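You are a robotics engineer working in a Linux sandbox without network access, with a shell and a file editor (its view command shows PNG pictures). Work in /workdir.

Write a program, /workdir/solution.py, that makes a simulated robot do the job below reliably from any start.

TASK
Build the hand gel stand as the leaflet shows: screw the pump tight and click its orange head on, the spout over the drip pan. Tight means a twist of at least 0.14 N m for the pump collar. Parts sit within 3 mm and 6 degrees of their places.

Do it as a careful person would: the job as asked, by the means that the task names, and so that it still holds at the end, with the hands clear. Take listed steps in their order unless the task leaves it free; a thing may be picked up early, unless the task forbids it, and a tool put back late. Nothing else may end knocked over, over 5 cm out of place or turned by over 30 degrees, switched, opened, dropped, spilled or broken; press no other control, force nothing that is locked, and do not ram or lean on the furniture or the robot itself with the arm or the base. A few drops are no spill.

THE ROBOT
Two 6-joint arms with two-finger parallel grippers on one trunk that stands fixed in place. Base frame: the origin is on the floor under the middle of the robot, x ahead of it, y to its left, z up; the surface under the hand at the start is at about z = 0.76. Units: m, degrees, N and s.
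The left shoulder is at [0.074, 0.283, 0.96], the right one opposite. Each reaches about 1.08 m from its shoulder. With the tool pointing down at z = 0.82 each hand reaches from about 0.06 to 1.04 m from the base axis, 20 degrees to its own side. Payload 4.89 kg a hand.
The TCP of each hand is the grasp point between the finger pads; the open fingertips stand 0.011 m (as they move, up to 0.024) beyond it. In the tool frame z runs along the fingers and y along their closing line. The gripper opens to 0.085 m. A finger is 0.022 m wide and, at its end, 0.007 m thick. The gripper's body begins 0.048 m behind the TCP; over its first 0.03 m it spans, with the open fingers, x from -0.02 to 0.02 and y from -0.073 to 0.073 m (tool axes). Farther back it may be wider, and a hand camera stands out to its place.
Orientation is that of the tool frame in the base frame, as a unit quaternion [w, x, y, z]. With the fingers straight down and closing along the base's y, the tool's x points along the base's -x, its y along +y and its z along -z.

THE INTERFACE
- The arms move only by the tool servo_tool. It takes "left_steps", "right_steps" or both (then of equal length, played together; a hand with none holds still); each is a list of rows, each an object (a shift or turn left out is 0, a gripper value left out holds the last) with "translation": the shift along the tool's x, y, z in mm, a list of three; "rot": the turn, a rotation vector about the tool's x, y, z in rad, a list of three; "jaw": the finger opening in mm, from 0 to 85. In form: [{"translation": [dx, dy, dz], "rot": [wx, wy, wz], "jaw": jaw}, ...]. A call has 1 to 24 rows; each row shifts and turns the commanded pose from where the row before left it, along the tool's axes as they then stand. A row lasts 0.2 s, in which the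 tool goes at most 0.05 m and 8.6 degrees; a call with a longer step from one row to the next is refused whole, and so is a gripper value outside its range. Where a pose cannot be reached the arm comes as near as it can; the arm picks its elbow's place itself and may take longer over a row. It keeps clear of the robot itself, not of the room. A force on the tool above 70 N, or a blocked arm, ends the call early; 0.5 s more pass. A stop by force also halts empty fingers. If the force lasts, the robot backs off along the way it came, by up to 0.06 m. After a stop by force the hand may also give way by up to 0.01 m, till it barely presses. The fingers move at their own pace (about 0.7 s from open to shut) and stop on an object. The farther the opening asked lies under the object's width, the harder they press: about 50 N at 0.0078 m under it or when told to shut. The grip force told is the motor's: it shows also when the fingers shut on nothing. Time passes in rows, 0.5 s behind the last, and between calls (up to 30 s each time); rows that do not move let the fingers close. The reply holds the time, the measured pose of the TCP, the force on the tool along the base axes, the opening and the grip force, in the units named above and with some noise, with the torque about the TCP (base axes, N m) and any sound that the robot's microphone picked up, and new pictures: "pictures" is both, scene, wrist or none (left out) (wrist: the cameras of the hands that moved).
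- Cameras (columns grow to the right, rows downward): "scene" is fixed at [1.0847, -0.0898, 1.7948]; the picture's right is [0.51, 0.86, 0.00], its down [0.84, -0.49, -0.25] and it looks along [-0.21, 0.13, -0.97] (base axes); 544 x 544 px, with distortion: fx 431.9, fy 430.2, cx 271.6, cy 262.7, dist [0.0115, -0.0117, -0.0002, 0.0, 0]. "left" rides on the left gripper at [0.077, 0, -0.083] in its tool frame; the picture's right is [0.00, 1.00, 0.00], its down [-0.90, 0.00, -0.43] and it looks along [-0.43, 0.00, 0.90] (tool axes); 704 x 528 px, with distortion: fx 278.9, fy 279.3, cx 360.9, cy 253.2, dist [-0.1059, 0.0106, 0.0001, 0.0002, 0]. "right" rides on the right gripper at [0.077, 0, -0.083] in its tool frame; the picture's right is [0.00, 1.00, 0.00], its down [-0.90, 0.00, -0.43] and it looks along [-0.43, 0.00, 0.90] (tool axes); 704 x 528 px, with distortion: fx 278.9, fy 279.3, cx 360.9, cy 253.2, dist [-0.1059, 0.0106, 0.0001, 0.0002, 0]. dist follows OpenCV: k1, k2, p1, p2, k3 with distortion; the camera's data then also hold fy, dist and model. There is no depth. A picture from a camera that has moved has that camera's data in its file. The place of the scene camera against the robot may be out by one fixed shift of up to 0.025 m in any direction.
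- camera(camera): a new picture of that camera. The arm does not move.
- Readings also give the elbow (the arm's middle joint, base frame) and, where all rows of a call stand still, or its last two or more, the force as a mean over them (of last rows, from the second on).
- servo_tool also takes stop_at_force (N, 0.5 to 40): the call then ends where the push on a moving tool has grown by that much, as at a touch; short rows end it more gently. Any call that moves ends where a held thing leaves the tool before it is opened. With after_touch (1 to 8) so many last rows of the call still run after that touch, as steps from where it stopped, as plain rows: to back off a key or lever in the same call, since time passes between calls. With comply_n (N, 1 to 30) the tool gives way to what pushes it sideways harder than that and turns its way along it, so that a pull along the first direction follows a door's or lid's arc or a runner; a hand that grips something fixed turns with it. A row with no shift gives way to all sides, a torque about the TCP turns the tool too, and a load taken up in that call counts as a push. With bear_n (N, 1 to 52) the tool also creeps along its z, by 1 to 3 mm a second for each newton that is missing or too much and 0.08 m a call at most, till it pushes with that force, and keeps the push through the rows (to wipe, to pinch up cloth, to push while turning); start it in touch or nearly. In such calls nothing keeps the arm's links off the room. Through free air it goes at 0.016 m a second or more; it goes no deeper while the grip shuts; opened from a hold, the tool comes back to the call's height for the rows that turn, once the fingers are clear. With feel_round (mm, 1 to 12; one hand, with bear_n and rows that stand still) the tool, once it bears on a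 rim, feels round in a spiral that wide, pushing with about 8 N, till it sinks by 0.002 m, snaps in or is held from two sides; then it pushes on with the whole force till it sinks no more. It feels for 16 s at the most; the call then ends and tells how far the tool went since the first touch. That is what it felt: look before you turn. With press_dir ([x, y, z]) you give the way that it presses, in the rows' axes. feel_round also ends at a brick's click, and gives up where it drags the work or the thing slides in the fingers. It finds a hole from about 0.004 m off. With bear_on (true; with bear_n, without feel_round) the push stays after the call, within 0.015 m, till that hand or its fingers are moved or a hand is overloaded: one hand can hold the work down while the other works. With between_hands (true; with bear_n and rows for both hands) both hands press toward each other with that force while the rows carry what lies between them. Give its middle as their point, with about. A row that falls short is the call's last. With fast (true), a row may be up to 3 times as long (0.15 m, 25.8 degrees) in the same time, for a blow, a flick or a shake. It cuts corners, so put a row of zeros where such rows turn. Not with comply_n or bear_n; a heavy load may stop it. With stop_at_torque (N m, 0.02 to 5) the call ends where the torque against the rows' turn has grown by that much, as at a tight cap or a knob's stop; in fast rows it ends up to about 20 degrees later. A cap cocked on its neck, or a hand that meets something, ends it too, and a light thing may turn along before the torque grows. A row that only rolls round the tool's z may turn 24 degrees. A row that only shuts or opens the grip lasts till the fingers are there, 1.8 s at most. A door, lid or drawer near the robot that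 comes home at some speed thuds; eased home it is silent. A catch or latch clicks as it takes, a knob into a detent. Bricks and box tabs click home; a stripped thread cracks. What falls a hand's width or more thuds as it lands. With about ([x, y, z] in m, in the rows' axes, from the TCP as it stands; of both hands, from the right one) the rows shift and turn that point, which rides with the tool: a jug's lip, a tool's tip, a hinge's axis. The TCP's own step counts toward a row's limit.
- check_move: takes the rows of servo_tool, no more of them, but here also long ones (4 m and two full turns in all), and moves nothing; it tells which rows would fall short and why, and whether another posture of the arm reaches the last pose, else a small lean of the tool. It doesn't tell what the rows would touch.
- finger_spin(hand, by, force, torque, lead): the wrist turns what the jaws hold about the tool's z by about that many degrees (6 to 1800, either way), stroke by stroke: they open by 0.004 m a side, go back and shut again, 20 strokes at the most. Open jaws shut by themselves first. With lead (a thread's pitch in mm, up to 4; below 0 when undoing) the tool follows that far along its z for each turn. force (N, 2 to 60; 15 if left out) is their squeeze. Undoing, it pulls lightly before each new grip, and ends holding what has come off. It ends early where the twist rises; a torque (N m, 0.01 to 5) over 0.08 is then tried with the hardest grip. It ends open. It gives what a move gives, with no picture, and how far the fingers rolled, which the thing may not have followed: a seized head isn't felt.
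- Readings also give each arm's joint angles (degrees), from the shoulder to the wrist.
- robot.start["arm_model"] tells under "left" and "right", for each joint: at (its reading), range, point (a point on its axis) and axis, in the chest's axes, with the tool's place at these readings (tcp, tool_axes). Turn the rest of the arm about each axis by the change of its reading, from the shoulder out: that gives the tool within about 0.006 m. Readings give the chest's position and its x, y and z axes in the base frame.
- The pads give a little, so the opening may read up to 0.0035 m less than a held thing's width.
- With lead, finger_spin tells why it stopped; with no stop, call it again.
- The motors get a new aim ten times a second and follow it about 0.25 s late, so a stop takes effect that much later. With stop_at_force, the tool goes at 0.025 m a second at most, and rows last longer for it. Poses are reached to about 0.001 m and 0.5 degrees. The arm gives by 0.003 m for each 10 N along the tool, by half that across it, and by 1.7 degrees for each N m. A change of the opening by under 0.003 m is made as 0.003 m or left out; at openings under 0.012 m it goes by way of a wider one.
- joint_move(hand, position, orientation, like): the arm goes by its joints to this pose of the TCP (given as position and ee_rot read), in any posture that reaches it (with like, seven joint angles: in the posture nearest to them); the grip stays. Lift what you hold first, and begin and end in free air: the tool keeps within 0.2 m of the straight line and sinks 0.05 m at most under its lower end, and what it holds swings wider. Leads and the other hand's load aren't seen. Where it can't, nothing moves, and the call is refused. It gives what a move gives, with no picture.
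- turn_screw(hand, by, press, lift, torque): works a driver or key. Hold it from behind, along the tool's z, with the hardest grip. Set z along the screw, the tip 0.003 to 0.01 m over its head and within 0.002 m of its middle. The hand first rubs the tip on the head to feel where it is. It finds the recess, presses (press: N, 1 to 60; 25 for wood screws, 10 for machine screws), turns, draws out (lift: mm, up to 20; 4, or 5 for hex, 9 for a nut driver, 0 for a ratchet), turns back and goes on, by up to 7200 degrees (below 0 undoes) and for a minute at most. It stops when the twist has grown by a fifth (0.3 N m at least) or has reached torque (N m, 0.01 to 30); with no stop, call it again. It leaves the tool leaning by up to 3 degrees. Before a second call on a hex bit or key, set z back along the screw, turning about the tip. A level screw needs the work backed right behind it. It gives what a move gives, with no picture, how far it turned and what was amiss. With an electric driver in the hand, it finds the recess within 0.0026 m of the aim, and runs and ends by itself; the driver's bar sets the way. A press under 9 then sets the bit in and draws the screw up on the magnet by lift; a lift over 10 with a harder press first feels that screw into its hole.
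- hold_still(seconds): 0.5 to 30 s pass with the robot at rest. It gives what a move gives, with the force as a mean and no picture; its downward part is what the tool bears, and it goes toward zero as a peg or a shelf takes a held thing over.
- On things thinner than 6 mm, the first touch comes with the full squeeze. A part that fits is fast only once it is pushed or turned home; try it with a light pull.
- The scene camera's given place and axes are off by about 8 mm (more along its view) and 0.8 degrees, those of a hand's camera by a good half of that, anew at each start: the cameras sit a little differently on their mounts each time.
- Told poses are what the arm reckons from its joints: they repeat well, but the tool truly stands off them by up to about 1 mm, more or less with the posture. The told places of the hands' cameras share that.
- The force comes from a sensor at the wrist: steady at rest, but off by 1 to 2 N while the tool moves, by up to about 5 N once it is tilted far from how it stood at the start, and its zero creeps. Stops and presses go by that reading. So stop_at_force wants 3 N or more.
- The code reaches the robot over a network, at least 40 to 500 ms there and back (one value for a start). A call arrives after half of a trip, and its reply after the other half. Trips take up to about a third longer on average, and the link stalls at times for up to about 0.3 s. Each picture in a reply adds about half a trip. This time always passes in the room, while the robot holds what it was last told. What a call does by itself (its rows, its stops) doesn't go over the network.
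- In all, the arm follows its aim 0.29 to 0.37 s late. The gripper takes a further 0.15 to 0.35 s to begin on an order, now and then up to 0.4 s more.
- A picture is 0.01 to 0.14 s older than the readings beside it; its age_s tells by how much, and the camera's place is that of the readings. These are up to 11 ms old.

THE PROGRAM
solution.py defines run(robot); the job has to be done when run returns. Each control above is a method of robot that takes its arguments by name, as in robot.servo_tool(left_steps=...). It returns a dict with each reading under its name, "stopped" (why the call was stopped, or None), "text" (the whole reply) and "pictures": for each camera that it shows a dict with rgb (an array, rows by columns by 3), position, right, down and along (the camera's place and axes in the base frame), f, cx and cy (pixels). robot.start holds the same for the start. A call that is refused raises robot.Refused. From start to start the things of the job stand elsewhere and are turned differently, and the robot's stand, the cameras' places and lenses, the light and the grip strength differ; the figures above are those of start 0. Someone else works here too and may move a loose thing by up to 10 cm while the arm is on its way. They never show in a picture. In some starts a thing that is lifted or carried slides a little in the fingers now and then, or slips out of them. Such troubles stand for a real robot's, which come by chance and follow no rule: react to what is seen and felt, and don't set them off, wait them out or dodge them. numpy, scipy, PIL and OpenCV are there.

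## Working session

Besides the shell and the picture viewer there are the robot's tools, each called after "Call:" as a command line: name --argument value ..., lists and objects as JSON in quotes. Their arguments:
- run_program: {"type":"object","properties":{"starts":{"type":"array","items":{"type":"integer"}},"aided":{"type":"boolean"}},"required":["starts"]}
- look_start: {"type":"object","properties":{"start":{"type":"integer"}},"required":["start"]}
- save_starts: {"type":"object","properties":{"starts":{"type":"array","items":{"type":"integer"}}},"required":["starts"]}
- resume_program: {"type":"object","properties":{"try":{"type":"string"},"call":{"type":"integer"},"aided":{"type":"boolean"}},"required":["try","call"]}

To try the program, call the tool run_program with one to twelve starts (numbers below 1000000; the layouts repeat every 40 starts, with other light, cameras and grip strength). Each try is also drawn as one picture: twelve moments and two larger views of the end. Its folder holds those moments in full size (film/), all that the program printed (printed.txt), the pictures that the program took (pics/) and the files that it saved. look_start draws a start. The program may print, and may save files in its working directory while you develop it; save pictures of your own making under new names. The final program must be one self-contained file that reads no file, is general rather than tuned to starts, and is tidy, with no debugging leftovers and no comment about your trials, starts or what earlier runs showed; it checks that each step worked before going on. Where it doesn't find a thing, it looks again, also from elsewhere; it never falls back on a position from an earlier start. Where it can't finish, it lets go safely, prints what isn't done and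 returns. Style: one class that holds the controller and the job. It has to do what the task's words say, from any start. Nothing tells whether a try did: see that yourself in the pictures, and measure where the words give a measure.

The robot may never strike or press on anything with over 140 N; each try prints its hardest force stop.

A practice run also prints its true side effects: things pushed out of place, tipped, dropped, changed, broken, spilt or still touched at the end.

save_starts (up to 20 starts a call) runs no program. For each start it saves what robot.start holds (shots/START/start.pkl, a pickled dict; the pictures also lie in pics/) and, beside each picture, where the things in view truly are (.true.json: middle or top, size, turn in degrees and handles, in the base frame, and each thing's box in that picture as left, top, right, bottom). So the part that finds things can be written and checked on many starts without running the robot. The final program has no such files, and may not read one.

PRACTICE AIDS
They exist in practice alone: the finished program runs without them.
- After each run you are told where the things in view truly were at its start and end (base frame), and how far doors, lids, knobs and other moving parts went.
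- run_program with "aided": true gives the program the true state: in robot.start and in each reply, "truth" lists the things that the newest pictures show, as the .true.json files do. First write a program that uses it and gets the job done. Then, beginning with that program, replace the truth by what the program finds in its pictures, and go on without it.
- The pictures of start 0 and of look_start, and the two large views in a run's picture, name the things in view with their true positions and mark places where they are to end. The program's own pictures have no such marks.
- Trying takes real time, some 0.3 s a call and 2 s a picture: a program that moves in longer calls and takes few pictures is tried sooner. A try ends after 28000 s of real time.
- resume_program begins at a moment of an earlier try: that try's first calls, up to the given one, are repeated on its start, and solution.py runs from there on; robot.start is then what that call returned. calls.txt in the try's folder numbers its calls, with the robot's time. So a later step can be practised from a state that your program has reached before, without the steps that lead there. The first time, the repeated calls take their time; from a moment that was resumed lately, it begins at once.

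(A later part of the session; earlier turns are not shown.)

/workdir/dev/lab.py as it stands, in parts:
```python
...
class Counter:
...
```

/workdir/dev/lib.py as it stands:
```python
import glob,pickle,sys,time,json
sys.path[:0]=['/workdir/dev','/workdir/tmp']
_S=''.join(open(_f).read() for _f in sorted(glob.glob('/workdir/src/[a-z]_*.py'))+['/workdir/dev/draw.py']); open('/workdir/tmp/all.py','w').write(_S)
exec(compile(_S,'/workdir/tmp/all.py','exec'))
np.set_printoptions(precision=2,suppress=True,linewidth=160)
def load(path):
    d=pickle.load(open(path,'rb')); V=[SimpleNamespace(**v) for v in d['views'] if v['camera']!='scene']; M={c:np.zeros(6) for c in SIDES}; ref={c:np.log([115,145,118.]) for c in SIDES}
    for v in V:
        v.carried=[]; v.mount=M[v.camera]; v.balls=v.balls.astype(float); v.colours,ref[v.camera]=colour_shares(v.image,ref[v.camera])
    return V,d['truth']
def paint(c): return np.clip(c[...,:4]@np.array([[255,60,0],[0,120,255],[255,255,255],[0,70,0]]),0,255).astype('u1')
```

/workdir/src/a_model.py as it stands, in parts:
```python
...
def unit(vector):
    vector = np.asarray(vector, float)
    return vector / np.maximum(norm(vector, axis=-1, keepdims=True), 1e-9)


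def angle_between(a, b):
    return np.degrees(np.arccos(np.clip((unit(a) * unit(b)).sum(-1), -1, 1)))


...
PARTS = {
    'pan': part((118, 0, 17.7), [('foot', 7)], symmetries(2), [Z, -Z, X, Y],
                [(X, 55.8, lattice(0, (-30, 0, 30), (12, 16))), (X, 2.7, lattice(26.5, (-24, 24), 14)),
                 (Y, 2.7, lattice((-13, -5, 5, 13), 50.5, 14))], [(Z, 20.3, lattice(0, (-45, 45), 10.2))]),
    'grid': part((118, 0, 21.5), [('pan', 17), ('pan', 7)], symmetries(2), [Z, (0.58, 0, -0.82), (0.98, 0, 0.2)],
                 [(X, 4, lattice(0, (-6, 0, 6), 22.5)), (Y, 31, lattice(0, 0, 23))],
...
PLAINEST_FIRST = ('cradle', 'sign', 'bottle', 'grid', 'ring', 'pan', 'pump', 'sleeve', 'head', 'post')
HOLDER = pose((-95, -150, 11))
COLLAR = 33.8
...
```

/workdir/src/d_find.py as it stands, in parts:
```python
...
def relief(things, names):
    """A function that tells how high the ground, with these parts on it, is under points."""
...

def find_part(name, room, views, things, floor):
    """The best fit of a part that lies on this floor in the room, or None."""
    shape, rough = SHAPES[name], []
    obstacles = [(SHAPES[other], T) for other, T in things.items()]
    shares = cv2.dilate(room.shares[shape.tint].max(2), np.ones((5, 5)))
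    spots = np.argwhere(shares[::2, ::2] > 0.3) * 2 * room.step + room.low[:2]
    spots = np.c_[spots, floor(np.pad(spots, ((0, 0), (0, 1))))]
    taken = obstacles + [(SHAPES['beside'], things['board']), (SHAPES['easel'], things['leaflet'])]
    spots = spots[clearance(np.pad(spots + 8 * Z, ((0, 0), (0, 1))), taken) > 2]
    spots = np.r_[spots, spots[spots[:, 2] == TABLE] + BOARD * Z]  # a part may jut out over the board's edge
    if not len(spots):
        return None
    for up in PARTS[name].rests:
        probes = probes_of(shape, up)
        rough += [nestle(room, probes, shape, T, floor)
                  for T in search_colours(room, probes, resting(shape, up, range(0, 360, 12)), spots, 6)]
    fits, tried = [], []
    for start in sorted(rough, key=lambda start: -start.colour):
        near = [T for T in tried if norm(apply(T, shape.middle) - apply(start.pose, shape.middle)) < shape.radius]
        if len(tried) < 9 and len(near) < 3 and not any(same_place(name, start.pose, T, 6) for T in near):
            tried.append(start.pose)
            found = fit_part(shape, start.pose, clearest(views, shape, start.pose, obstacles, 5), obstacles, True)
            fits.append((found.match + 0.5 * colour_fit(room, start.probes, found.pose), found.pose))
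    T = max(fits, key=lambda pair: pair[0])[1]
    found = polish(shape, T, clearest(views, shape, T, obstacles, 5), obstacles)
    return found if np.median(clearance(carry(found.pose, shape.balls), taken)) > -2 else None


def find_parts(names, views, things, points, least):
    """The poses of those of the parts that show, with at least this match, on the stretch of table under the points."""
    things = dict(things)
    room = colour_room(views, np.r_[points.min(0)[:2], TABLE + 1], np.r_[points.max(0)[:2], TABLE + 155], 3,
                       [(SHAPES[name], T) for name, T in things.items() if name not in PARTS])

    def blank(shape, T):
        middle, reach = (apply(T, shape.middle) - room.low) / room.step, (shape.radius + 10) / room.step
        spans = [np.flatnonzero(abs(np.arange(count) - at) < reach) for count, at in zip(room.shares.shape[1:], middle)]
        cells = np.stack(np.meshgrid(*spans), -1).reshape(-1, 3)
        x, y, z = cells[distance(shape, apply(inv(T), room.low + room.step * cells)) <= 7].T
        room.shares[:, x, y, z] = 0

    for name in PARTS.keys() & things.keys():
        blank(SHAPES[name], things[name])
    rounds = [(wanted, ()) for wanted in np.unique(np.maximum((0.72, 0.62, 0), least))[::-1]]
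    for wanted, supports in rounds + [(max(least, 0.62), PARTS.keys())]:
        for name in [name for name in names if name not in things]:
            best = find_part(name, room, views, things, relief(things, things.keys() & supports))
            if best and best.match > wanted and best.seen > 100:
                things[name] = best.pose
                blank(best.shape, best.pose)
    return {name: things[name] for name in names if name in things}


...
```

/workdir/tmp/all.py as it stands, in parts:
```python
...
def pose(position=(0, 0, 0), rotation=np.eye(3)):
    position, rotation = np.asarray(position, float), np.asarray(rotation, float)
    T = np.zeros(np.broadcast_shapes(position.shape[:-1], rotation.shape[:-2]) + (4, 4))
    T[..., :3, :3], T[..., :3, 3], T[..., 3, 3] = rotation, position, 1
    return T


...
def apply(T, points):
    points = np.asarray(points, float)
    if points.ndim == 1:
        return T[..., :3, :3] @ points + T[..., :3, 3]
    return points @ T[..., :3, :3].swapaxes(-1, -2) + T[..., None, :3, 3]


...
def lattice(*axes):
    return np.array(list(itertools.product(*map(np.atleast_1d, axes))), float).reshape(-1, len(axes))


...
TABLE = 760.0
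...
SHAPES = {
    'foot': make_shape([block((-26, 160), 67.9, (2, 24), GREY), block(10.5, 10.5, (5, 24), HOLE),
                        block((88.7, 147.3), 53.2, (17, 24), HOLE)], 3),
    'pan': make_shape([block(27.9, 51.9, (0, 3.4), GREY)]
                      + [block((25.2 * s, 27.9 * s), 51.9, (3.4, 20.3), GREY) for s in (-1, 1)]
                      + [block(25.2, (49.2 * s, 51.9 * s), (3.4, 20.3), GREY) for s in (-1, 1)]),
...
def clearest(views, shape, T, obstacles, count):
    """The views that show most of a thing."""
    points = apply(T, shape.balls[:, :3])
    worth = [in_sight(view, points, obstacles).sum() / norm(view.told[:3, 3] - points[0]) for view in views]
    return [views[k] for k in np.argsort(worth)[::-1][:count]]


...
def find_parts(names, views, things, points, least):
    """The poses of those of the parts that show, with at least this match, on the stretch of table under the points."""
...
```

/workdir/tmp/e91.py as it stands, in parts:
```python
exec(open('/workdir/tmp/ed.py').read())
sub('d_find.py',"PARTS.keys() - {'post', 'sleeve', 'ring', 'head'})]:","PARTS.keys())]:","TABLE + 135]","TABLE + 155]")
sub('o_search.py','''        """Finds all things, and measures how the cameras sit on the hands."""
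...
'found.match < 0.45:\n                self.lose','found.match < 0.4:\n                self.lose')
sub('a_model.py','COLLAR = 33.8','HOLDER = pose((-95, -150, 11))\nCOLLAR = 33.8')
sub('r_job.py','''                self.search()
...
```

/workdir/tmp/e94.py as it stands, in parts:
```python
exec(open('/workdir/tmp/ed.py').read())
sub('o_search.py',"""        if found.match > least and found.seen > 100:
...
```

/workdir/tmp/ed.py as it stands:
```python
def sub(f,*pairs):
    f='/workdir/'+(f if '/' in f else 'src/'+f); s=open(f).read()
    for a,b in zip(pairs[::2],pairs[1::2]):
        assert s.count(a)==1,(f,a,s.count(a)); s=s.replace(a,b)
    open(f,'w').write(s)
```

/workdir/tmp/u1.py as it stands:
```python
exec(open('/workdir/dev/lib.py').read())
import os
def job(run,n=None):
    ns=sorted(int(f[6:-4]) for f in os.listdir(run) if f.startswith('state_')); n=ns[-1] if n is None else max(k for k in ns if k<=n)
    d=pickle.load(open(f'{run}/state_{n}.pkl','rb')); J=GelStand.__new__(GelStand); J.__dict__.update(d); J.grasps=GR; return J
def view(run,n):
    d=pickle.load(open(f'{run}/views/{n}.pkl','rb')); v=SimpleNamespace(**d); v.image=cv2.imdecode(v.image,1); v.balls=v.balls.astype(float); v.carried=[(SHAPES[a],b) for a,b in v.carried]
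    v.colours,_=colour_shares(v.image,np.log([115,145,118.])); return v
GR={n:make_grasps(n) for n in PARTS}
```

View /workdir/tmp/o.png

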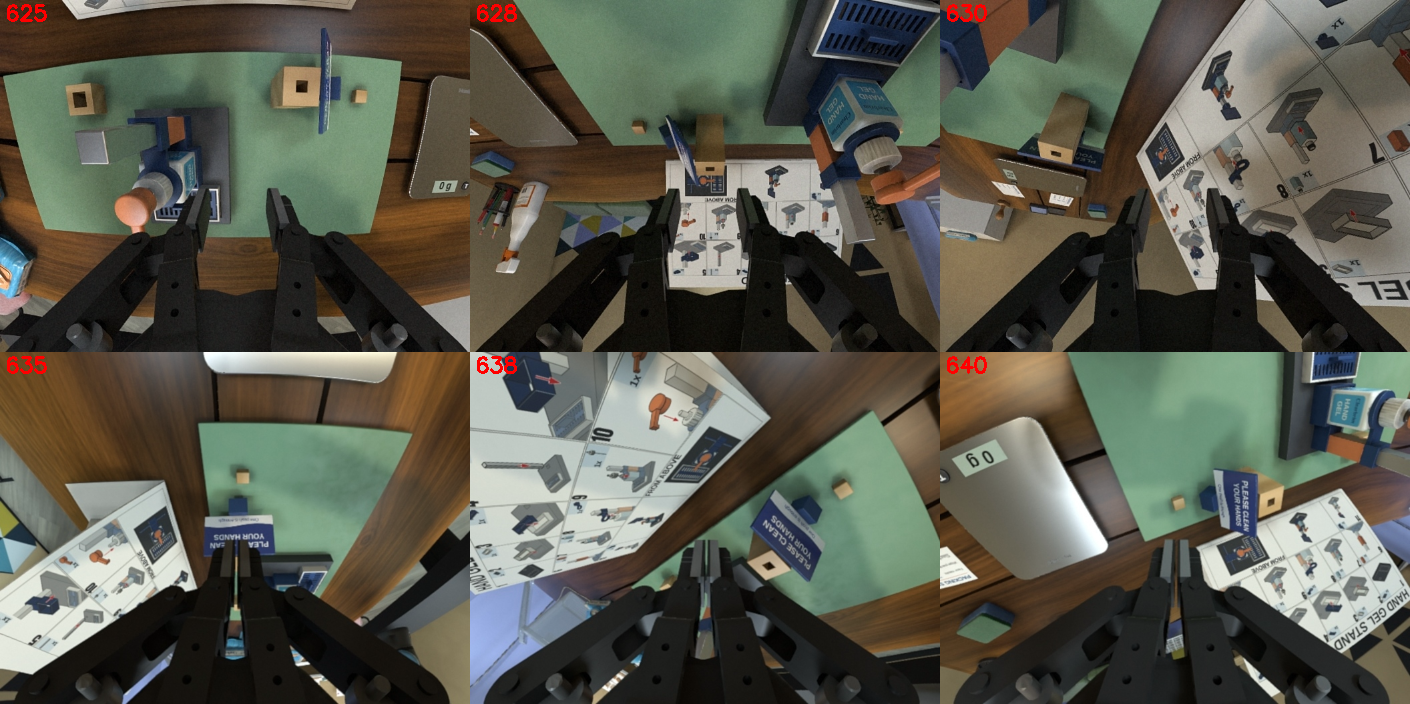

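```bash
cd /workdir; cat > tmp/v2.py <<'E'
exec(open('/workdir/tmp/u1.py').read())
run='runs/044_start6'; name='sign'
al=sorted(int(f[:-4]) for f in os.listdir(run+'/views'))
ns=[n for n in al if 620<n<1131]
J=job(run,1131); v=view(run,1139); T0=v.things[name]; print(T0.round(2), apply(T0,SHAPES[name].middle))
_fp=fit_part
def fit_part(shape,T,views,ob,rough):
    f=_fp(shape,T,views,ob,rough)
    if sys._getframe(1).f_code.co_name=='find_part': print('   ',apply(T,shape.middle).round(),T[2,:3].round(2),'->',apply(f.pose,shape.middle).round(),f.pose[2,:3].round(2),'%.2f/%d'%(f.match,f.seen))
    return f
_po=polish
def polish(*a):
    f=_po(*a); print('  polish',apply(f.pose,f.shape.middle).round(),f.pose[2,:3].round(2),'%.2f/%d'%(f.match,f.seen)); return f
for k in (0,6):
    vs=[view(run,n) for n in ns[k:k+6]]
    th={a:b for a,b in vs[0].things.items() if a!=name}; ob=[(SHAPES[n],T) for n,T in th.items()]
    g=_fp(SHAPES[name],T0,clearest(vs,SHAPES[name],T0,ob,5),ob,False); print('true fit %.2f/%d'%(g.match,g.seen),apply(g.pose,g.shape.middle),g.pose[2,:3])
    pts=lattice(811+np.linspace(-170,170,11),-339+np.linspace(-170,170,11),TABLE+20)
    t=time.time(); f=find_parts([name],vs,th,pts,0.62)
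    print(ns[k:k+6],'%.1fs'%(time.time()-t),[ (apply(T,SHAPES[name].middle)).round(1) for T in f.values()])
E
python tmp/v2.py; grep -E "^ *35[2-4]" runs/044_start6/calls.txt | cut -c1-400
```

```text
[[  -0.03   -1.     -0.02  811.32]
 [   0.85   -0.04    0.52 -339.08]
 [  -0.52    0.      0.85  778.3 ]
 [   0.      0.      0.      1.  ]] [ 810.42 -315.92  816.22]
true fit 0.79/1957 [ 810.6  -315.75  816.58] [-0.5   0.    0.86]
    [ 794. -319.  814.] [0.49 0.57 0.66] -> [ 794. -317.  814.] [0.48 0.45 0.75] 0.37/2017
    [ 833. -306.  813.] [-0.44  0.53  0.73] -> [ 838. -305.  813.] [-0.49  0.53  0.7 ] 0.30/1651
    [ 799. -310.  816.] [-0.37  0.41  0.83] -> [ 800. -310.  814.] [-0.36  0.39  0.85] 0.34/1814
  polish [ 794. -319.  811.] [ 0.38 -0.44 -0.81] 0.36/1762
    [ 794. -319.  814.] [0.49 0.57 0.66] -> [ 794. -317.  814.] [0.48 0.45 0.75] 0.37/2017
    [ 833. -306.  813.] [-0.44  0.53  0.73] -> [ 838. -305.  813.] [-0.49  0.53  0.7 ] 0.30/1651
    [ 799. -310.  816.] [-0.37  0.41  0.83] -> [ 800. -310.  814.] [-0.36  0.39  0.85] 0.34/1814
  polish [ 794. -319.  811.] [ 0.38 -0.44 -0.81] 0.36/1762
    [ 633. -174.  816.] [0.92 0.13 0.37] -> [ 630. -178.  817.] [0.86 0.25 0.44] 0.27/1119
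    [ 628. -167.  832.] [0.66 0.59 0.47] -> [ 630. -162.  829.] [0.4  0.63 0.67] 0.33/1109
    [ 794. -319.  814.] [0.49 0.57 0.66] -> [ 794. -317.  814.] [0.48 0.45 0.75] 0.37/2017
    [ 833. -306.  813.] [-0.44  0.53  0.73] -> [ 838. -305.  813.] [-0.49  0.53  0.7 ] 0.30/1651
    [ 799. -310.  816.] [-0.37  0.41  0.83] -> [ 800. -310.  814.] [-0.36  0.39  0.85] 0.34/1814
    [ 629. -172.  813.] [ 0.83  0.52 -0.22] -> [ 626. -165.  810.] [ 0.71  0.51 -0.48] 0.38/987
  polish [ 794. -319.  811.] [ 0.38 -0.44 -0.81] 0.36/1762
[625, 628, 630, 635, 638, 640] 8.2s []
true fit 0.84/895 [ 811.13 -315.58  817.05] [-0.5  -0.    0.86]
    [ 810. -312.  817.] [-0.46 -0.03  0.89] -> [ 811. -316.  817.] [-0.5  -0.    0.86] 0.84/898
    [ 818. -308.  819.] [0.33 0.33 0.89] -> [ 812. -307.  811.] [0.27 0.01 0.96] 0.57/797
    [ 819. -309.  817.] [-0.37  0.37  0.85] -> [ 817. -306.  814.] [-0.27  0.17  0.95] 0.47/864
    [ 940. -274.  804.] [0. 0. 1.] -> [ 942. -272.  805.] [-0.04 -0.07  1.  ] 0.41/648
    [ 937. -266.  807.] [0.01 0.38 0.93] -> [ 935. -264.  811.] [0.03 0.38 0.93] 0.41/652
  polish [ 811. -316.  817.] [0.5  0.   0.86] 0.84/898
[645, 648, 650, 653, 655, 658] 3.5s [array([ 811.2, -315.6,  817. ])]
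352 896.4 s servo_tool
353 898.6 s servo_tool
354 900.4 s servo_tool
```

```bash
cd /workdir; cat > tmp/e95.py <<'E'
exec(open('/workdir/tmp/ed.py').read())
sub('d_find.py','''def find_part(name, room, views, things, floor):
    """The best fit of a part that lies on this floor in the room, or None."""
    shape, rough = SHAPES[name], []
''','''def find_part(name, room, views, things, fallen):
    """The best fit of a part in the room, or None.  A fallen part may lean any way, and lie on other parts."""
    shape, rough = SHAPES[name], []
    floor = relief(things, PARTS.keys() & things.keys() if fallen else ())
    ups, each, most = (np.r_[PARTS[name].rests, ALL_ROUND], 2, 24) if fallen else (PARTS[name].rests, 6, 9)
''','for up in PARTS[name].rests:\n        probes','for up in ups:\n        probes','spots, 6)]','spots, each)]',
'if len(tried) < 9 and len(near) < 3 and','if len(tried) < most and len(near) < most / 3 and',
'''    rounds = [(wanted, ()) for wanted in np.unique(np.maximum((0.72, 0.62, 0), least))[::-1]]
    for wanted, supports in rounds + [(max(least, 0.62), PARTS.keys())]:
''','''    rounds = [(wanted, False) for wanted in np.unique(np.maximum((0.72, 0.62, 0), least))[::-1]]
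    for wanted, fallen in rounds + [(max(least, 0.62), True)]:
''','relief(things, things.keys() & supports))','fallen)')
sub('a_model.py','HOLDER = ','ALL_ROUND = unit([way for way in lattice(*[range(-2, 3)] * 3) if abs(way).max() == 2 and way.sum() % 2 == 0])\nHOLDER = ')
E
python tmp/e95.py; cat > tmp/v2.py <<'E'
exec(open('/workdir/tmp/u1.py').read())
print(len(ALL_ROUND), angle_between(unit(np.random.normal(size=(2000,1,3))),ALL_ROUND).min(1).max())
run,name,a,b,x,y=sys.argv[1],sys.argv[2],*map(int,sys.argv[3:7])
al=sorted(int(f[:-4]) for f in os.listdir(run+'/views'))
ns=[n for n in al if a<n<b]
_f=find_part
def find_part(name,room,views,things,fallen):
    t=time.time(); f=_f(name,room,views,things,fallen)
    print('   ',fallen,f and (apply(f.pose,f.shape.middle).round().tolist(),f.pose[2,:3].round(2).tolist(),'%.2f/%d'%(f.match,f.seen)),'%.0fs'%(time.time()-t),flush=True); return f
k=0
for size in (6,12,12,6,12,12,6,6):
    vs=[view(run,n) for n in ns[k:k+size]]; k+=size
    th={a:b for a,b in vs[0].things.items() if a!=name}
    pts=lattice(x+np.linspace(-170,170,11),y+np.linspace(-170,170,11),TABLE+20) if size==6 else apply(th['board'],lattice(np.linspace(-290,270,15),np.linspace(-450,490,22),20))
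    print(size); f=find_parts([name],vs,th,pts,0.62)
E
python tmp/v2.py runs/044_start6 sign 620 1131 811 -339 > tmp/a.txt & python tmp/v2.py runs/043_start32 bottle 277 902 745 -29 > tmp/b.txt; wait; cat tmp/a.txt tmp/b.txt
```

```text
50 22.439244599403295
6
    False ([794.0, -319.0, 811.0], [0.38, -0.44, -0.81], '0.36/1762') 2s
    False ([794.0, -319.0, 811.0], [0.38, -0.44, -0.81], '0.36/1762') 2s
    True ([811.0, -316.0, 817.0], [0.5, -0.0, 0.86], '0.79/1958') 7s
12
    False ([810.0, -306.0, 813.0], [-0.26, -0.0, 0.96], '0.55/1388') 3s
    False ([810.0, -306.0, 813.0], [-0.26, -0.0, 0.96], '0.55/1388') 3s
    True ([811.0, -316.0, 816.0], [-0.5, -0.0, 0.87], '0.77/1629') 8s
12
    False ([792.0, -299.0, 811.0], [-0.04, 0.02, -1.0], '0.36/1533') 3s
    False ([792.0, -299.0, 811.0], [-0.04, 0.02, -1.0], '0.36/1533') 3s
    True ([810.0, -316.0, 816.0], [0.49, -0.0, 0.87], '0.79/1946') 11s
6
    False ([811.0, -316.0, 817.0], [0.5, 0.0, 0.86], '0.80/1784') 5s
12
    False ([843.0, -295.0, 816.0], [-0.14, 0.0, -0.99], '0.38/1664') 4s
    False ([843.0, -295.0, 816.0], [-0.14, 0.0, -0.99], '0.38/1664') 4s
    True ([811.0, -316.0, 817.0], [0.5, 0.0, 0.87], '0.80/1913') 10s
12
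    False ([786.0, -299.0, 810.0], [-0.09, 0.01, 1.0], '0.41/1538') 3s
    False ([786.0, -299.0, 810.0], [-0.09, 0.01, 1.0], '0.41/1538') 3s
    True ([811.0, -316.0, 817.0], [0.5, -0.0, 0.87], '0.79/1734') 10s
6
    False ([804.0, -315.0, 817.0], [0.13, -0.51, -0.85], '0.33/1775') 4s
    False ([804.0, -315.0, 817.0], [0.13, -0.51, -0.85], '0.33/1775') 4s
    True ([811.0, -316.0, 817.0], [0.5, 0.0, 0.86], '0.79/2019') 12s
6
    False ([811.0, -316.0, 817.0], [-0.5, -0.0, 0.86], '0.81/883') 3s
50 22.490327889586506
6
    False ([839.0, -74.0, 822.0], [0.96, 0.18, 0.2], '0.33/2063') 6s
    False ([839.0, -74.0, 822.0], [0.96, 0.18, 0.2], '0.33/2063') 7s
    True ([817.0, -68.0, 840.0], [0.96, -0.05, -0.29], '0.67/2000') 11s
12
    False ([836.0, -75.0, 817.0], [0.98, 0.08, -0.17], '0.33/1987') 7s
    False ([836.0, -75.0, 817.0], [0.98, 0.08, -0.17], '0.33/1987') 7s
    True ([817.0, -67.0, 840.0], [0.05, 0.96, -0.29], '0.68/2079') 39s
12
    False None 6s
    False None 6s
    True ([817.0, -67.0, 840.0], [0.96, -0.05, -0.29], '0.69/2114') 37s
6
    False ([835.0, -82.0, 827.0], [-0.07, -0.82, -0.57], '0.39/1631') 5s
    False ([835.0, -82.0, 827.0], [-0.07, -0.82, -0.57], '0.39/1631') 6s
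    True ([817.0, -68.0, 839.0], [0.96, -0.05, -0.28], '0.73/1809') 9s
12
    False ([831.0, -79.0, 812.0], [-1.0, -0.05, -0.01], '0.32/1328') 5s
    False ([831.0, -79.0, 812.0], [-1.0, -0.05, -0.01], '0.32/1328') 5s
    True ([817.0, -68.0, 840.0], [0.96, -0.03, -0.28], '0.65/1647') 19s
12
    False ([818.0, -73.0, 824.0], [-1.0, -0.02, -0.0], '0.41/1281') 6s
    False ([818.0, -73.0, 824.0], [-1.0, -0.02, -0.0], '0.41/1281') 6s
    True ([817.0, -67.0, 840.0], [0.96, -0.05, -0.29], '0.67/1487') 23s
6
    False ([835.0, -90.0, 851.0], [-0.05, -0.02, -1.0], '0.32/1234') 4s
    False ([835.0, -90.0, 851.0], [-0.05, -0.02, -1.0], '0.32/1234') 4s
    True ([817.0, -67.0, 840.0], [0.96, -0.05, -0.29], '0.70/1959') 9s
6
    False ([830.0, -90.0, 834.0], [0.09, -0.09, -0.99], '0.30/1082') 5s
    False ([830.0, -90.0, 834.0], [0.09, -0.09, -0.99], '0.30/1082') 5s
    True ([817.0, -68.0, 840.0], [-0.96, 0.06, -0.28], '0.69/1076') 10s
```

```bash
cd /workdir; cat > tmp/e96.py <<'E'
exec(open('/workdir/tmp/ed.py').read())
sub('d_find.py','''    rounds = [(wanted, False) for wanted in np.unique(np.maximum((0.72, 0.62, 0), least))[::-1]]
    for wanted, fallen in rounds + [(max(least, 0.62), True)]:
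''','''    rounds = zip(np.maximum((0.72, 0.62, 0.62, 0), least), (False, False, True, False))
    for wanted, fallen in dict.fromkeys(rounds):
''')
E
python tmp/e96.py; sed -n '/MARK bottle/,/MARK ring/p' runs/044_start5/log.txt | cut -c1-215; echo; sed -n '/MARK post/,/MARK cradle/p' runs/044_start22/log.txt | cut -c1-215;  grep -B4 -A6 "fingers met" runs/044_start21/log.txt | cut -c1-215
```

```text
[254 681] MARK bottle
[262 702]   locate bottle right 0.44/1197 [ 649.3 -220.2  767.6] moved 3.4 tilt 0.1 err[-0.7 -0.3 -1.9]
[265 709]   leg bottle right final w 48.0 cost 10 tilt 15>15 last 0.61/481 all 0.47 [ 0.2 -0.1  0.2  0.1 -0.1  0.1]
[270 720]   hold bottle gap 48.1/19 | 0.45/528 [-0.3  0.4 -0.   0.1 -0.  -0. ] | 0.52/521 [ 0.6  0.2  0.1 -0.3 -2.8  0. ] | 0.51/523 [ 0.6  0.2 -0.1 -0.4 -2.8  0. ] err[-0.8  0.2 -2.2]
[274 728]   hold bottle gap 48.1/20 | 0.51/526 [-0.1 -0.  -0.2 -0.2 -1.5 -0. ] | 0.51/528 [ 0.2 -0.1 -0.7 -0.2 -1.6  0.1] | 0.51/520 [ 0.6  0.1  5.  -0.1  0.4 -0.2] err[ 0.8  0.6 -1.7]
[274 728]   measure 2 | foot 0.73/578 [-0.1  0.2  0.1] err[ 0.1 -0.2  0.5] | cradle 0.77/802 [ 0.4  0.6  0.3  0.3  0.4 -0.5] err[ 0.   0.6 -0.3]
[276 732]   hold bottle gap 48.1/20 | 0.51/529 [-0.  -0.  -0.1  0.   0.   0.2] | 0.51/530 [ 0.2 -0.  -0.5  0.   0.   0.1] | 0.55/520 [ 0.6  0.1  5.2  0.2  1.9 -0.2] err[ 0.3  0.8 -1.7]
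[276 732]   measure 3 | foot 0.75/859 [-0.1  0.2 -0.1] err[ 0.2 -0.2  0.4] | cradle 0.74/996 [ 0.6  0.3  0.4  0.5  0.4 -0.3] err[ 0.   0.7 -0.3]
[280 743]   lower bottle aside [0. 0.] h 23.0 off [ 2.5 -0.2] F [ 0.5  0.  -1.3] stop
[286 756]   lower bottle aside [ 1.1 -0. ] h 21.9 off [ 2.9 -0.1] F [ 1.6 -0.1 -2. ] stop
[291 768]   lower bottle aside [0.  1.1] h 25.0 off [1. 1.] F [-0.3 -0.2  0. ] stop
[295 778]   lower bottle aside [-0.  -1.1] h 24.6 off [ 0.4 -0.3] F [0.  0.5 0.5] stop
[300 790]   lower bottle aside [-1.1  0. ] h 22.2 off [0.3 0.1] F [-0.1 -0.1 -1. ] stop
[305 801]   lower bottle aside [1.1 1.1] h 24.0 off [2.5 1.3] F [ 0.  -0.6  0. ] stop
[309 811]   lower bottle aside [ 1.1 -1.1] h 23.5 off [ 1.7 -0.1] F [-0.1  0.6  0.5] stop
[313 822]   lower bottle aside [-1.1  1.1] h 19.1 off [0.2 0.3] F [ 0.1 -0.3 -0.2] stop
[318 834]   lower bottle aside [-1.1 -1.1] h 23.3 off [-0.7 -0.6] F [ 0.6 -0.3  1.1] stop
[323 846]   lower bottle aside [ 2.2 -0. ] h 14.9 off [6.3 0.2] F [-0.4  0.3 -0.9] stop
[326 852]   lower bottle aside [0.  2.2] h 13.3 off [4.  1.9] F [ 6.8 -2.4 13.9] stop
[329 859]   lower bottle aside [-0.  -2.2] h 12.2 off [ 3.6 -1.8] F [ 5.3  1.1 13.7] stop
[332 866]   lower bottle aside [-2.2  0. ] h 12.7 off [1.5 0.1] F [ 5.5 -0.7 14.6] stop
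[336 875]   hold bottle gap 48.1/20 | 0.22/526 [0.  0.1 0.  0.  0.2 0. ] | 0.26/526 [ 1.1  0.2 -0.4 -0.8 -1.4 -0.5] | 0.28/501 [  0.3  -0.1  -1.6  -0.5 -11.   -0.5] err[  2.6   0.4 -11.1]
[340 889] MARK bottle
[348 911] LOSE bottle [ 560.8 -241.3  762.1] err[-46.7  -0.4  23.6]
[348 911]   recognise bottle False 0.26
[348 911] FOUND bottle [ 551.3 -241.4  795.1] err[ 0.9 -0.4 -0.6]
[353 922]   locate bottle left 0.77/1114 [ 551.3 -241.4  795.3] moved 53.2 tilt 90.5 err[ 0.8 -0.4 -0.2]
[365 951]   leg bottle right final w 27.0 cost 22 tilt 33>75 last 0.76/542 all 0.73 [ 0.1  0.2 -0.2  0.3 -0.2 -0.5]
[370 962]   hold bottle gap 26.0/20 | 0.76/540 [ 0.4  0.   0.2  0.1 -0.4 -0.1] | 0.76/540 [ 0.4  0.   0.5  0.1 -0.4 -0.1] err[ 1.  -0.1 -0.2]
[375 972]   hold bottle gap 26.0/19 | 0.72/540 [-0.1 -0.1 -0.1  0.1 -0.2  0. ] | 0.72/540 [-0.  -0.1 -0.2  0.1 -0.2  0. ] err[0.2 1.  0.9]
[375 972]   measure 2 | foot 0.92/147 [ 0.1 -0.5  0.1] err[0.1 0.2 0.4] | cradle 0.80/519 [ 0.6  0.3  0.1 -0.  -0.1  0.9] err[ 0.1  0.3 -0.4]
[375 972] TROUBLE there is no free way for the right arm ['install', 'insert', 'line_up', 'travel']
[378 981]   hold bottle gap 26.0/19 | 0.71/544 [-0.2 -0.2  0.   0.1  0.3  0. ] | 0.71/545 [-0.3 -0.2  0.3  0.1  0.4  0.1] err[-0.9 -1.2 -0.5]
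[382 992] MARK bottle
[386 999]   locate bottle right 0.68/1170 [ 559.  -184.8  794.9] moved 0.5 tilt 90.3 err[-0.8 -1.4 -0.3]
[389 1007]   leg bottle right final w 48.0 cost 21 tilt 45>45 last 0.74/514 all 0.69 [ 0.4  0.2 -0.2  0.1 -0.1  0. ]
[394 1018]   hold bottle gap 48.1/19 | 0.77/345 [-0.3 -0.3 -0.1 -0.1 -0.9 -0.1] | 0.76/349 [-0.6 -0.3  0.1 -0.  -0.9 -0.1] err[-0.7 -2.4 -0.7]
[399 1029]   hold bottle gap 48.1/20 | 0.77/354 [ 0.4  0.4  0.2 -0.3  0.1 -0.1] | 0.77/355 [ 1.   0.4 -0.2 -0.3  0.1 -0.1] err[-0.   0.3  1.4]
[399 1029]   measure 2 | foot 0.84/308 [ 0.6  0.1 -0. ] err[-0.5  0.1  0.3] | cradle 0.79/871 [ 1.   0.4  0.4  0.3 -0.1  0.8] err[-1.   0.3 -0.1]
[402 1033]   hold bottle gap 48.1/20 | 0.77/361 [ 0.3 -0.1  0.1  0.  -0.2 -0. ] | 0.77/366 [ 0.7 -0.1 -0.2  0.  -0.2 -0. ] err[0.3 0.2 0.9]
[402 1033]   measure 3 | foot 0.90/452 [ 0.1  0.1 -0.1] err[-0.7  0.1  0.3] | cradle 0.77/1116 [ 0.9  0.3  0.3  0.2 -0.2  0.9] err[-1.   0.2 -0.1]
[406 1048]   lower bottle aside [0. 0.] h 0.8 off [ 1.8 -0.1] F [-1.1 -2.5 11.6] stop
[408 1052] MARK bottle
[413 1062]   measure 2 | foot 0.88/394 [-0.2  0.3 -0. ] err[-0.5 -0.2  0.3] | bottle 0.76/897 [ 0.5  1.   0.2  0.1 -0.1  0.9] err[ 0.  -0.3  1.1]
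[413 1062] CHECK bottle True [1.  0.2 1. ]
[413 1062] MARK ring

[118 301] MARK post
[122 310]   locate post left 0.79/666 [805.2 129.9 770.5] moved 1.3 tilt 0.1 err[ 0.  -0.  -0.5]
[126 320]   leg post left final w 19.8 cost 10 tilt 0>0 last 0.87/133 all 0.80 [ 0.2 -0.1  0.1  0.  -0.  -0.1]
[131 330]   hold post gap 20.0/19 | 0.74/160 [ 0.2 -0.   0.1 -0.   0.  -0.5] | 0.75/164 [ 0.8 -0.1 -0.6 -0.1 -0.  -0.5] err[ 0.  -0.1 -0.3]
[135 335]   hold post gap 20.0/18 | 0.68/151 [-0.4  0.1 -0.2  0.1 -1.1  0.2] | 0.76/154 [-1.   0.6 -0.5  0.5 -1.4  0.2] err[2.9 0.3 0.2]
[135 335]   measure 2 | foot 0.82/594 [ 0.  -0.3  0. ] err[-0.1  0.1  0.5]
[137 337]   hold post gap 20.0/18 | 0.75/156 [ 0.   0.1  0.  -0.2  0.4  0.2] | 0.69/167 [ 1.2  0.2 -0.2  0.2  1.3  0.4] err[ 2.3  0.1 -0.6]
[137 337]   measure 3 | foot 0.81/868 [-0.1  0.2 -0. ] err[-0.  -0.1  0.5]
[140 344]   lower post aside [0. 0.] h 19.2 off [0.  0.1] F [0.8 0.1 0.2] stop
[143 350]   lower post aside [ 1.1 -0. ] h 19.0 off [ 1.4 -0.6] F [ 0.8  0.1 -0.1] stop
[146 356]   lower post aside [0.  1.1] h 19.3 off [0.1 1.5] F [ 0.5 -0.1  1.1] stop
[151 365]   lower post aside [-0.  -1.1] h 19.1 off [ 0.3 -1.2] F [0.1 0.1 0.8] stop
[154 371]   lower post aside [-1.1  0. ] h 19.3 off [-1.6 -0.2] F [0.8 0.3 0.4] stop
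[157 377]   lower post aside [1.1 1.1] h 19.1 off [1.2 0.7] F [1.  0.1 0.2] stop
[160 384]   lower post aside [ 1.1 -1.1] h 19.2 off [ 1.4 -1.4] F [ 0.5 -0.3 -0.1] stop
[163 390]   lower post aside [-1.1  1.1] h 19.3 off [-1.1  1.5] F [1.  0.1 0.1] stop
[168 399]   lower post aside [-1.1 -1.1] h 19.1 off [-0.5 -1.1] F [0.3 0.5 0.5] stop
[171 406]   lower post aside [ 2.2 -0. ] h 19.1 off [ 2.8 -0.2] F [ 0.8 -0.4  0.4] stop
[174 412]   lower post aside [0.  2.2] h 19.1 off [0.1 2.1] F [0.9 0.4 0.7] stop
[177 419]   lower post aside [-0.  -2.2] h 19.6 off [ 0.8 -2.4] F [1.2 0.3 1.1] stop
[182 429]   lower post aside [-2.2  0. ] h 19.2 off [-1.7 -0. ] F [ 0.5 -0.2  0.3] stop
[187 438]   hold post gap 20.0/18 | 0.80/163 [ 0.3 -0.2  0.1 -0.1  1.4  0.1] | 0.79/166 [ 0.7 -0.3 -0.1 -0.1  1.4  0.2] err[-0.3  0.1  0.1]
[191 449] MARK post
[198 465]   locate post right 0.85/793 [608.6 264.2 770.5] moved 1.0 tilt 0.1 err[-0.5 -0.7 -0.5]
[201 473]   leg post right final w 19.8 cost 12 tilt 15>15 last 0.83/202 all 0.84 [-0.1  0.3  0.2  0.   0.   0.1]
[206 483]   hold post gap 20.0/19 | 0.84/195 [ 0.  -0.1  0.  -0.3  0.2 -0.4] | 0.84/199 [-0.1 -0.1  0.3 -0.3  0.2 -0.4] err[-0.6 -0.9 -0.4]
[210 490]   hold post gap 20.0/19 | 0.81/192 [-0.1 -0.2 -0.  -0.3  0.1 -0.3] | 0.69/192 [ 0.4 -0.2  0.1 -0.4 -0.2 -0.3] err[-0.8 -0.4 -0.1]
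[210 490]   measure 2 | foot 0.77/566 [-0.2  0.4  0.1] err[ 0.2 -0.6  0.5]
[212 492]   hold post gap 20.0/18 | 0.76/195 [-0.  -0.1  0.  -0.4 -0.1 -0.4] | 0.74/193 [ 2.2 -0.1 -0.2 -0.1 -1.   0.6] err[-0.3  0.6 -0.3]
[212 492]   measure 3 | foot 0.86/840 [ 0.8 -0.   0.1] err[-0.6 -0.6  0.5]
[215 499]   lower post aside [0. 0.] h 17.3 off [0.6 1.1] F [ 0.2 -0.6  0.3] stop
[218 506]   lower post aside [1.1 0. ] h 17.4 off [1.3 1.4] F [0.  0.1 0.2] stop
[222 514]   lower post aside [-0.   1.1] h 17.2 off [1.2 1.3] F [ 0.1 -0.3 -0.4] stop
[225 520]   lower post aside [ 0.  -1.1] h 19.2 off [ 1.5 -1.3] F [ 0.4 -0.9  0.1] stop
[228 526]   lower post aside [-1.1 -0. ] h 17.5 off [0.2 0.4] F [0.7 0.3 0.5] stop
[233 539]   lower post aside [1.1 1.1] h 0.1 off [1.8 1.3] F [ 0.4 -0.1  1. ] stop
[235 543] MARK post
[239 551]   measure 2 | foot 0.73/495 [ 0.3  0.5 -0.4] err[-0.8 -0.6  0.4] | post 0.83/755 [-1.1 -0.5  0.1  0.1 -0.  -1.2] err[ 0.2 -0.4 -0.4]
[239 551] CHECK post True [1.3 0.1 1.2]
[239 551] MARK cradle
[347 853] CHECK ring True [ 0.8 -0.1  0.9]
[347 853] MARK pump
[355 880]   locate pump right 0.83/534 [667.5 -22.6 787.6] moved 0.6 tilt 90.4 err[ 0.6  1.4 -0.3]
[358 891]   leg pump right STAGE [ 788.4 -337.7  787.7] up [1. 0. 0.] w 10.0 cost 27 tilt 2>0 last 0.80/224 all 0.83 [ 0.1 -0.  -0.  -0.  -0.  -0. ]
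[361 898] TROUBLE the fingers met something ['install', 'pick', 'reach', 'reach']
[361 898] MARK pump
[370 927]   locate pump left 0.81/532 [667.5 -23.3 787.5] moved 0.8 tilt 89.9 err[ 0.6  0.6 -0.6]
[373 937]   leg pump left STAGE [793.4  94.  787.6] up [1. 0. 0.] w 10.0 cost 34 tilt 21>15 last 0.70/227 all 0.78 [-0.2  0.1 -0.1 -0.1 -0.2 -0. ]
[378 948]   hold pump gap 10.1/29 | 0.72/87 [-0.6  0.2 -0.4 -0.3  0.7 -0.3] | 0.72/86 [-2.2  0.2  0.4 -0.3  0.9 -0.3] err[-0.3  0.8  0.4]
[380 953]   hold pump gap 10.1/29 | 0.78/88 [-0.2  0.2 -0.1 -0.2  0.1  0. ] | 0.82/90 [-1.5  0.3  0.8 -0.3  0.1  0.2] err[0.5 1.8 0.9]
[384 964] MARK pump
```

```bash
cd /workdir; awk '$1>=356 && $1<=362' runs/044_start21/moves.txt | cut -c1-170; cat src/b_arm.py; cat > tmp/pecks.py <<'E'
import sys,re,glob,collections
tab=collections.defaultdict(list)
for r in sys.argv[1:]:
  for f in sorted(glob.glob(f'runs/{r}_start*/log.txt')):
    n=0;name=None
    for l in open(f):
        if ' lower ' in l: name=l.split()[3]; n+=1
        elif n and ('MARK' in l): tab[name].append(n); n=0
for k,v in tab.items(): print(k,len(v),sorted(collections.Counter(v).items()))
E
python tmp/pecks.py 042 043 044
```

```text
356 887.0 r 3 set_jaw come_in [686.3   7.5 901.4] gap 22.1/0 F [-0.5 -0.3  0.1] M 0.04 -0.05 0.03  
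357 891.0 r 16 travel come_in [643.5 -51.8 854.4] gap 22.1/0 F [-0.2  0.1  0.7] M -0.02 -0.06 0.02  
359 892.3 r 2 line reach [643.6 -51.9 849.3] gap 22.1/0 F [-0.3  0.2  0.4] M -0.03 -0.04 0.02  
360 895.9 r 18 line reach [645.  -52.5 813. ] gap 22.1/0 F [0.  0.6 1.6] M -0.09 0.00 0.03 stopped in row 15 (right hand): the force on the tool changed by as much as was
361 898.2 r 8 line back_out [644.1 -52.4 854.1] gap 22.1/0 F [-0.9  0.1 -0.3] M -0.09 -0.10 0.01  
362 908.2 r 24 travel park [ 473.  -464.3 1209.5] gap 22.1/0 F [0.7 0.4 0.7] M -0.08 0.12 0.00  


# ------------------------------------------------------------------------------------------------------- robot
SIDES = {'left': -1, 'right': 1}
JOINT_LOW = np.array([-75, -40, 14, -62, 18, -170])
JOINT_HIGH = np.array([50, 108, 152, 200, 162, 170])
CAMERA = pose((77, 0, -82.7), np.c_[Y, -X, Z]) @ turn(X, -25.5)
DOWN = turn(Y, 180)


def joints(side, tool):
    """Joint angles for tool poses (elbow up); NaN where the arm does not reach."""
    s, z = SIDES[side], tool[..., :3, 2]
    wrist = tool[..., :3, 3] - 242 * z - (60, -420 * s, 960)
    with np.errstate(invalid='ignore'):
        swing = np.arctan2(wrist[..., 1], wrist[..., 0]) - np.arcsin(134 * s / norm(wrist[..., :2], axis=-1))
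        out = np.stack([np.cos(swing), np.sin(swing), 0 * swing], -1)
        across = np.cross(Z, out)
        link = unit(np.cross(z, across))
        reach, height = ((wrist - 100 * link) * out).sum(-1), (wrist - 100 * link)[..., 2]
        elbow = np.arccos((reach ** 2 + height ** 2 - 425 ** 2 - 392 ** 2) / (2 * 425 * 392))
        lift = np.arctan2(reach, height) - np.arctan2(392 * np.sin(elbow), 425 + 392 * np.cos(elbow))
        pitch = lift + elbow + np.arctan2(link[..., 2], (link * out).sum(-1))
        x = tool[..., :3, 0]
        roll = s * np.arctan2((x * np.cross(link, z)).sum(-1), -(x * link).sum(-1))
        q = np.degrees(np.stack([s * swing, lift, elbow, pitch, np.arccos(s * (z * across).sum(-1)), roll], -1))
        return np.where(((q > JOINT_LOW) & (q < JOINT_HIGH)).all(-1, keepdims=True), q, np.nan)


def forward(side, q):
    """Tool poses for joint angles, and balls (x, y, z, radius) that cover the arm."""
    s = SIDES[side]
    swing, lift, elbow, pitch, yaw, roll = np.moveaxis(np.radians(q)[..., None], -2, 0)
    out = np.cos(swing) * X + np.sin(s * swing) * Y
    across = np.cross(Z, out)
    shoulder = np.array([60, -420 * s, 960])
    knee = shoulder + 425 * (out * np.sin(lift) + Z * np.cos(lift))
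    end = knee + 392 * (out * np.sin(lift + elbow) + Z * np.cos(lift + elbow))
    link = out * np.cos(lift + elbow - pitch) - Z * np.sin(lift + elbow - pitch)
    first = end + 134 * s * across
    wrist = first + 100 * link
    z = s * np.cos(yaw) * across + np.sin(yaw) * np.cross(across, link)
    x = -np.cos(roll) * link + np.sin(s * roll) * np.cross(link, z)
    inward = s * across
    bars = [(shoulder + 138 * inward, knee + 138 * inward, 12, 56), (knee + 138 * inward, knee, 1, 104),
            (knee + 46 * inward, knee, 2, 63), (knee + 7 * inward, end + 7 * inward, 14, 50),
            (end - 20 * inward, first, 6, 46), (first - 20 * link, wrist + 20 * link, 6, 45)]
    balls = [np.concatenate([a + t * (b - a), radius + 0 * swing], -1)
             for a, b, count, radius in bars for t in np.linspace(0, 1, count)]
    return pose(wrist + 242 * z, np.stack([x, np.cross(z, x), z], -1)), np.stack(balls, -2)


def fingertip(gap):
    """How far the fingertips stand beyond the TCP."""
    return np.sqrt(57.1 ** 2 - (gap / 2 - 5) ** 2) - 33.1


def hand_balls(gap):
    """Balls that cover the hand, in the tool frame; those of the fingers come first."""
    tip, half = fingertip(gap), gap / 2
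    knuckle = np.interp(gap, (0, 25, 50, 85), (54, 58, 61, 64)), np.interp(gap, (0, 25, 50, 85), (-62, -67, -74, -85))
    bars = [((-10, 0, 10), (half + 1, tip - 1), (half + 6, tip - 1), 2, 1),
            ((-7.3, 0, 7.3), (half + 3.75, tip - 4), (half + 3.75, tip - 17), 3, 3.75),
            ((-5, 5), (half + 6.5, tip - 24), (half + 6.5, tip - 42), 3, 6.5),
            ((-11, 11), (half + 20, tip - 45), knuckle, 3, 10), ((-11, 11), (45, -90), (30, -95), 2, 12),
            ((-12, 0, 12), (13, -78), (half + 7, tip - 46), 4, 7), ((-10, 10), (10, -58), (30, -62), 2, 11),
            ((-47,), (7, -96), (7, -108), 2, 16), ((55, 80), (0, -104), (0, -104), 1, 25),
            ((88,), (5, -92), (5, -116), 2, 14), ((0,), (0, -112), (0, -262), 6, 44)]
    balls = [(x, side * y, z, radius) for xs, a, b, count, radius in bars for y, z in np.linspace(a, b, count)
             for x in xs for side in ((-1, 1) if y else (1,))]
    return np.array(balls)


FINGER_BALLS = 42
LEAST_ROOM = (1.8, 4)


def carry(T, balls):
    moved = apply(T, balls[:, :3])
    return np.concatenate([moved, np.broadcast_to(balls[:, 3:], moved.shape[:-1] + (1,))], -1)


def clearance(balls, obstacles, enough=30.0, floor=TABLE):
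    """The distance of each ball from the table and from the obstacles, a list of (shape, pose)."""
    points, radius = np.ascontiguousarray(balls[..., :3]).reshape(-1, 3), balls[..., 3].ravel()
    gap = np.minimum(points[:, 2] - radius - floor, enough)
    square = np.einsum('ij,ij->i', points, points)
    for shape, T in obstacles:
        middle = apply(T, shape.middle)
        top = middle[2] + abs(T[2, :3]) @ (shape.high - shape.middle)
        near = np.flatnonzero((points[:, 2] - radius < top + enough)
                              & (square - 2 * points @ middle + middle @ middle < (shape.radius + enough + radius) ** 2))
        if len(near):
            gap[near] = np.minimum(gap[near], distance(shape, apply(inv(T), points[near])) - radius[near])
    return gap.reshape(balls.shape[:-1])


def room_for(side, tools, balls, obstacles, enough=30.0):
    """The clearance of the fingers and that of all the rest at tool poses; none where the arm does not reach."""
    q = joints(side, tools)
    room = np.zeros((len(tools), 2))
    good = ~np.isnan(q[:, 0])
    if good.any():
        gaps = clearance(np.concatenate([carry(tools[good], balls), forward(side, q[good])[1]], 1), obstacles, enough)
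        room[good] = np.c_[gaps[:, :FINGER_BALLS].min(1), gaps[:, FINGER_BALLS:].min(1)]
    return room


def opening_for(width):
    return max(width + 12, 17)


def make_grasps(name, scant=False):
    """Ways to hold a part: the tool's pose in its frame, the width, what speaks against the hold (a push from below
    turns the part, or it blocks the camera), and whether it serves to fit the part.  With scant there are many more,
    also those that take it by its very edge."""
    shape, grasps = SHAPES[name], []
    for axis, width, spots, firm in PARTS[name].grips:
        tip = fingertip(width)
        tilts = turn(Y, np.arange(0, 360, 7.5 if scant else 15.0))
        ways = np.concatenate([align(Y, axis) @ tilts @ turn(Z, flip) for flip in (0, 180)])
        held = (pose(spots)[:, None] @ ways).reshape(-1, 1, 4, 4) @ pose(np.outer(np.arange(7, -10, -2) - tip, Z))
        shut, alone = hand_balls(width + 2), [(shape, np.eye(4))]
        good = clearance(carry(held, shut[:FINGER_BALLS]), alone, 5, -np.inf).min(-1) > 0.4
        good[good] = clearance(carry(held[good], shut[FINGER_BALLS:]), alone, 5, -np.inf).min(-1) > 3
        for back in (0, 12, 25, 40):
            coming = carry(held[good] @ pose(-back * Z), hand_balls(opening_for(width)))
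            good[good] = clearance(coming, alone, 5, -np.inf).min(-1) > 2.5
        raised = good & (apply(held, shut[:FINGER_BALLS, :3])[..., 2].min(-1) > shape.low[2] + 4)
        deepest = np.any([some & (some.cumsum(1) == 1) for some in (good, raised)], 0)
        pad = lattice(np.arange(-10, 11, 2), 0, tip - np.arange(1, 36, 2))
        for tool in held[good if scant else deepest]:
            touch = np.all([inside(shape, apply(tool, pad + s * (width / 2 - 0.5) * Y)) for s in (-1, 1)], 0)
            if touch.sum() >= (4 if scant else 8):
                contact = apply(tool, pad[touch])
                middle = contact.mean(0)
                strain = (10 + abs(np.cross(middle, Z) @ axis)) / norm(contact - middle, axis=1).mean()
                strain += (45 / distance(shape, apply(tool, CAMERA[None, :3, 3]))[0]) ** 4
                grasps.append((tool, width, strain, firm and not scant))
    return np.array(grasps, [('tool', float, (4, 4)), ('width', float), ('strain', float), ('firm', bool)])


def awkwardness(side, tools, room):
    """What speaks against tool poses: their tilt, little room for fingers and hand, and joints near their ends."""
    q = joints(side, tools)
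    cost = (angle_between(tools[..., :3, 2], -Z) / 40) ** 2 + ((6, 16) / np.maximum(room, 0.1)).sum(-1)
    cost += (25 / q[..., 2]) ** 2 + ((q[..., 4] - 90) / 65) ** 4 + (q[..., 5] / 170) ** 4
    return np.where((room > LEAST_ROOM).all(-1), cost, np.inf)


def around(points, distance):
    """Tool poses from which a hand's camera looks at one of the points."""
    ways = [DOWN] + [turn(Z, a) @ turn(Y, tilt) @ DOWN for tilt in (25, 45, 60) for a in range(0, 360, 30)]
    cameras = (np.array(ways)[:, None] @ turn(Z, np.arange(0, 360, 45.0))).reshape(-1, 4, 4)
    return (pose(points)[:, None] @ cameras @ pose(-distance * Z) @ turn(X, -16) @ inv(CAMERA)).reshape(-1, 4, 4)
pan 34 [(1, 34)]
grid 40 [(1, 34), (3, 1), (4, 1), (13, 4)]
post 36 [(1, 25), (2, 5), (3, 2), (4, 1), (6, 1), (13, 2)]
cradle 35 [(1, 35)]
sleeve 37 [(1, 30), (2, 4), (4, 1), (13, 2)]
bottle 38 [(1, 34), (2, 1), (10, 1), (13, 2)]
ring 35 [(1, 34), (7, 1)]
pump 35 [(1, 26), (2, 6), (3, 2), (4, 1)]
head 35 [(1, 35)]
sign 36 [(1, 35), (13, 1)]
```

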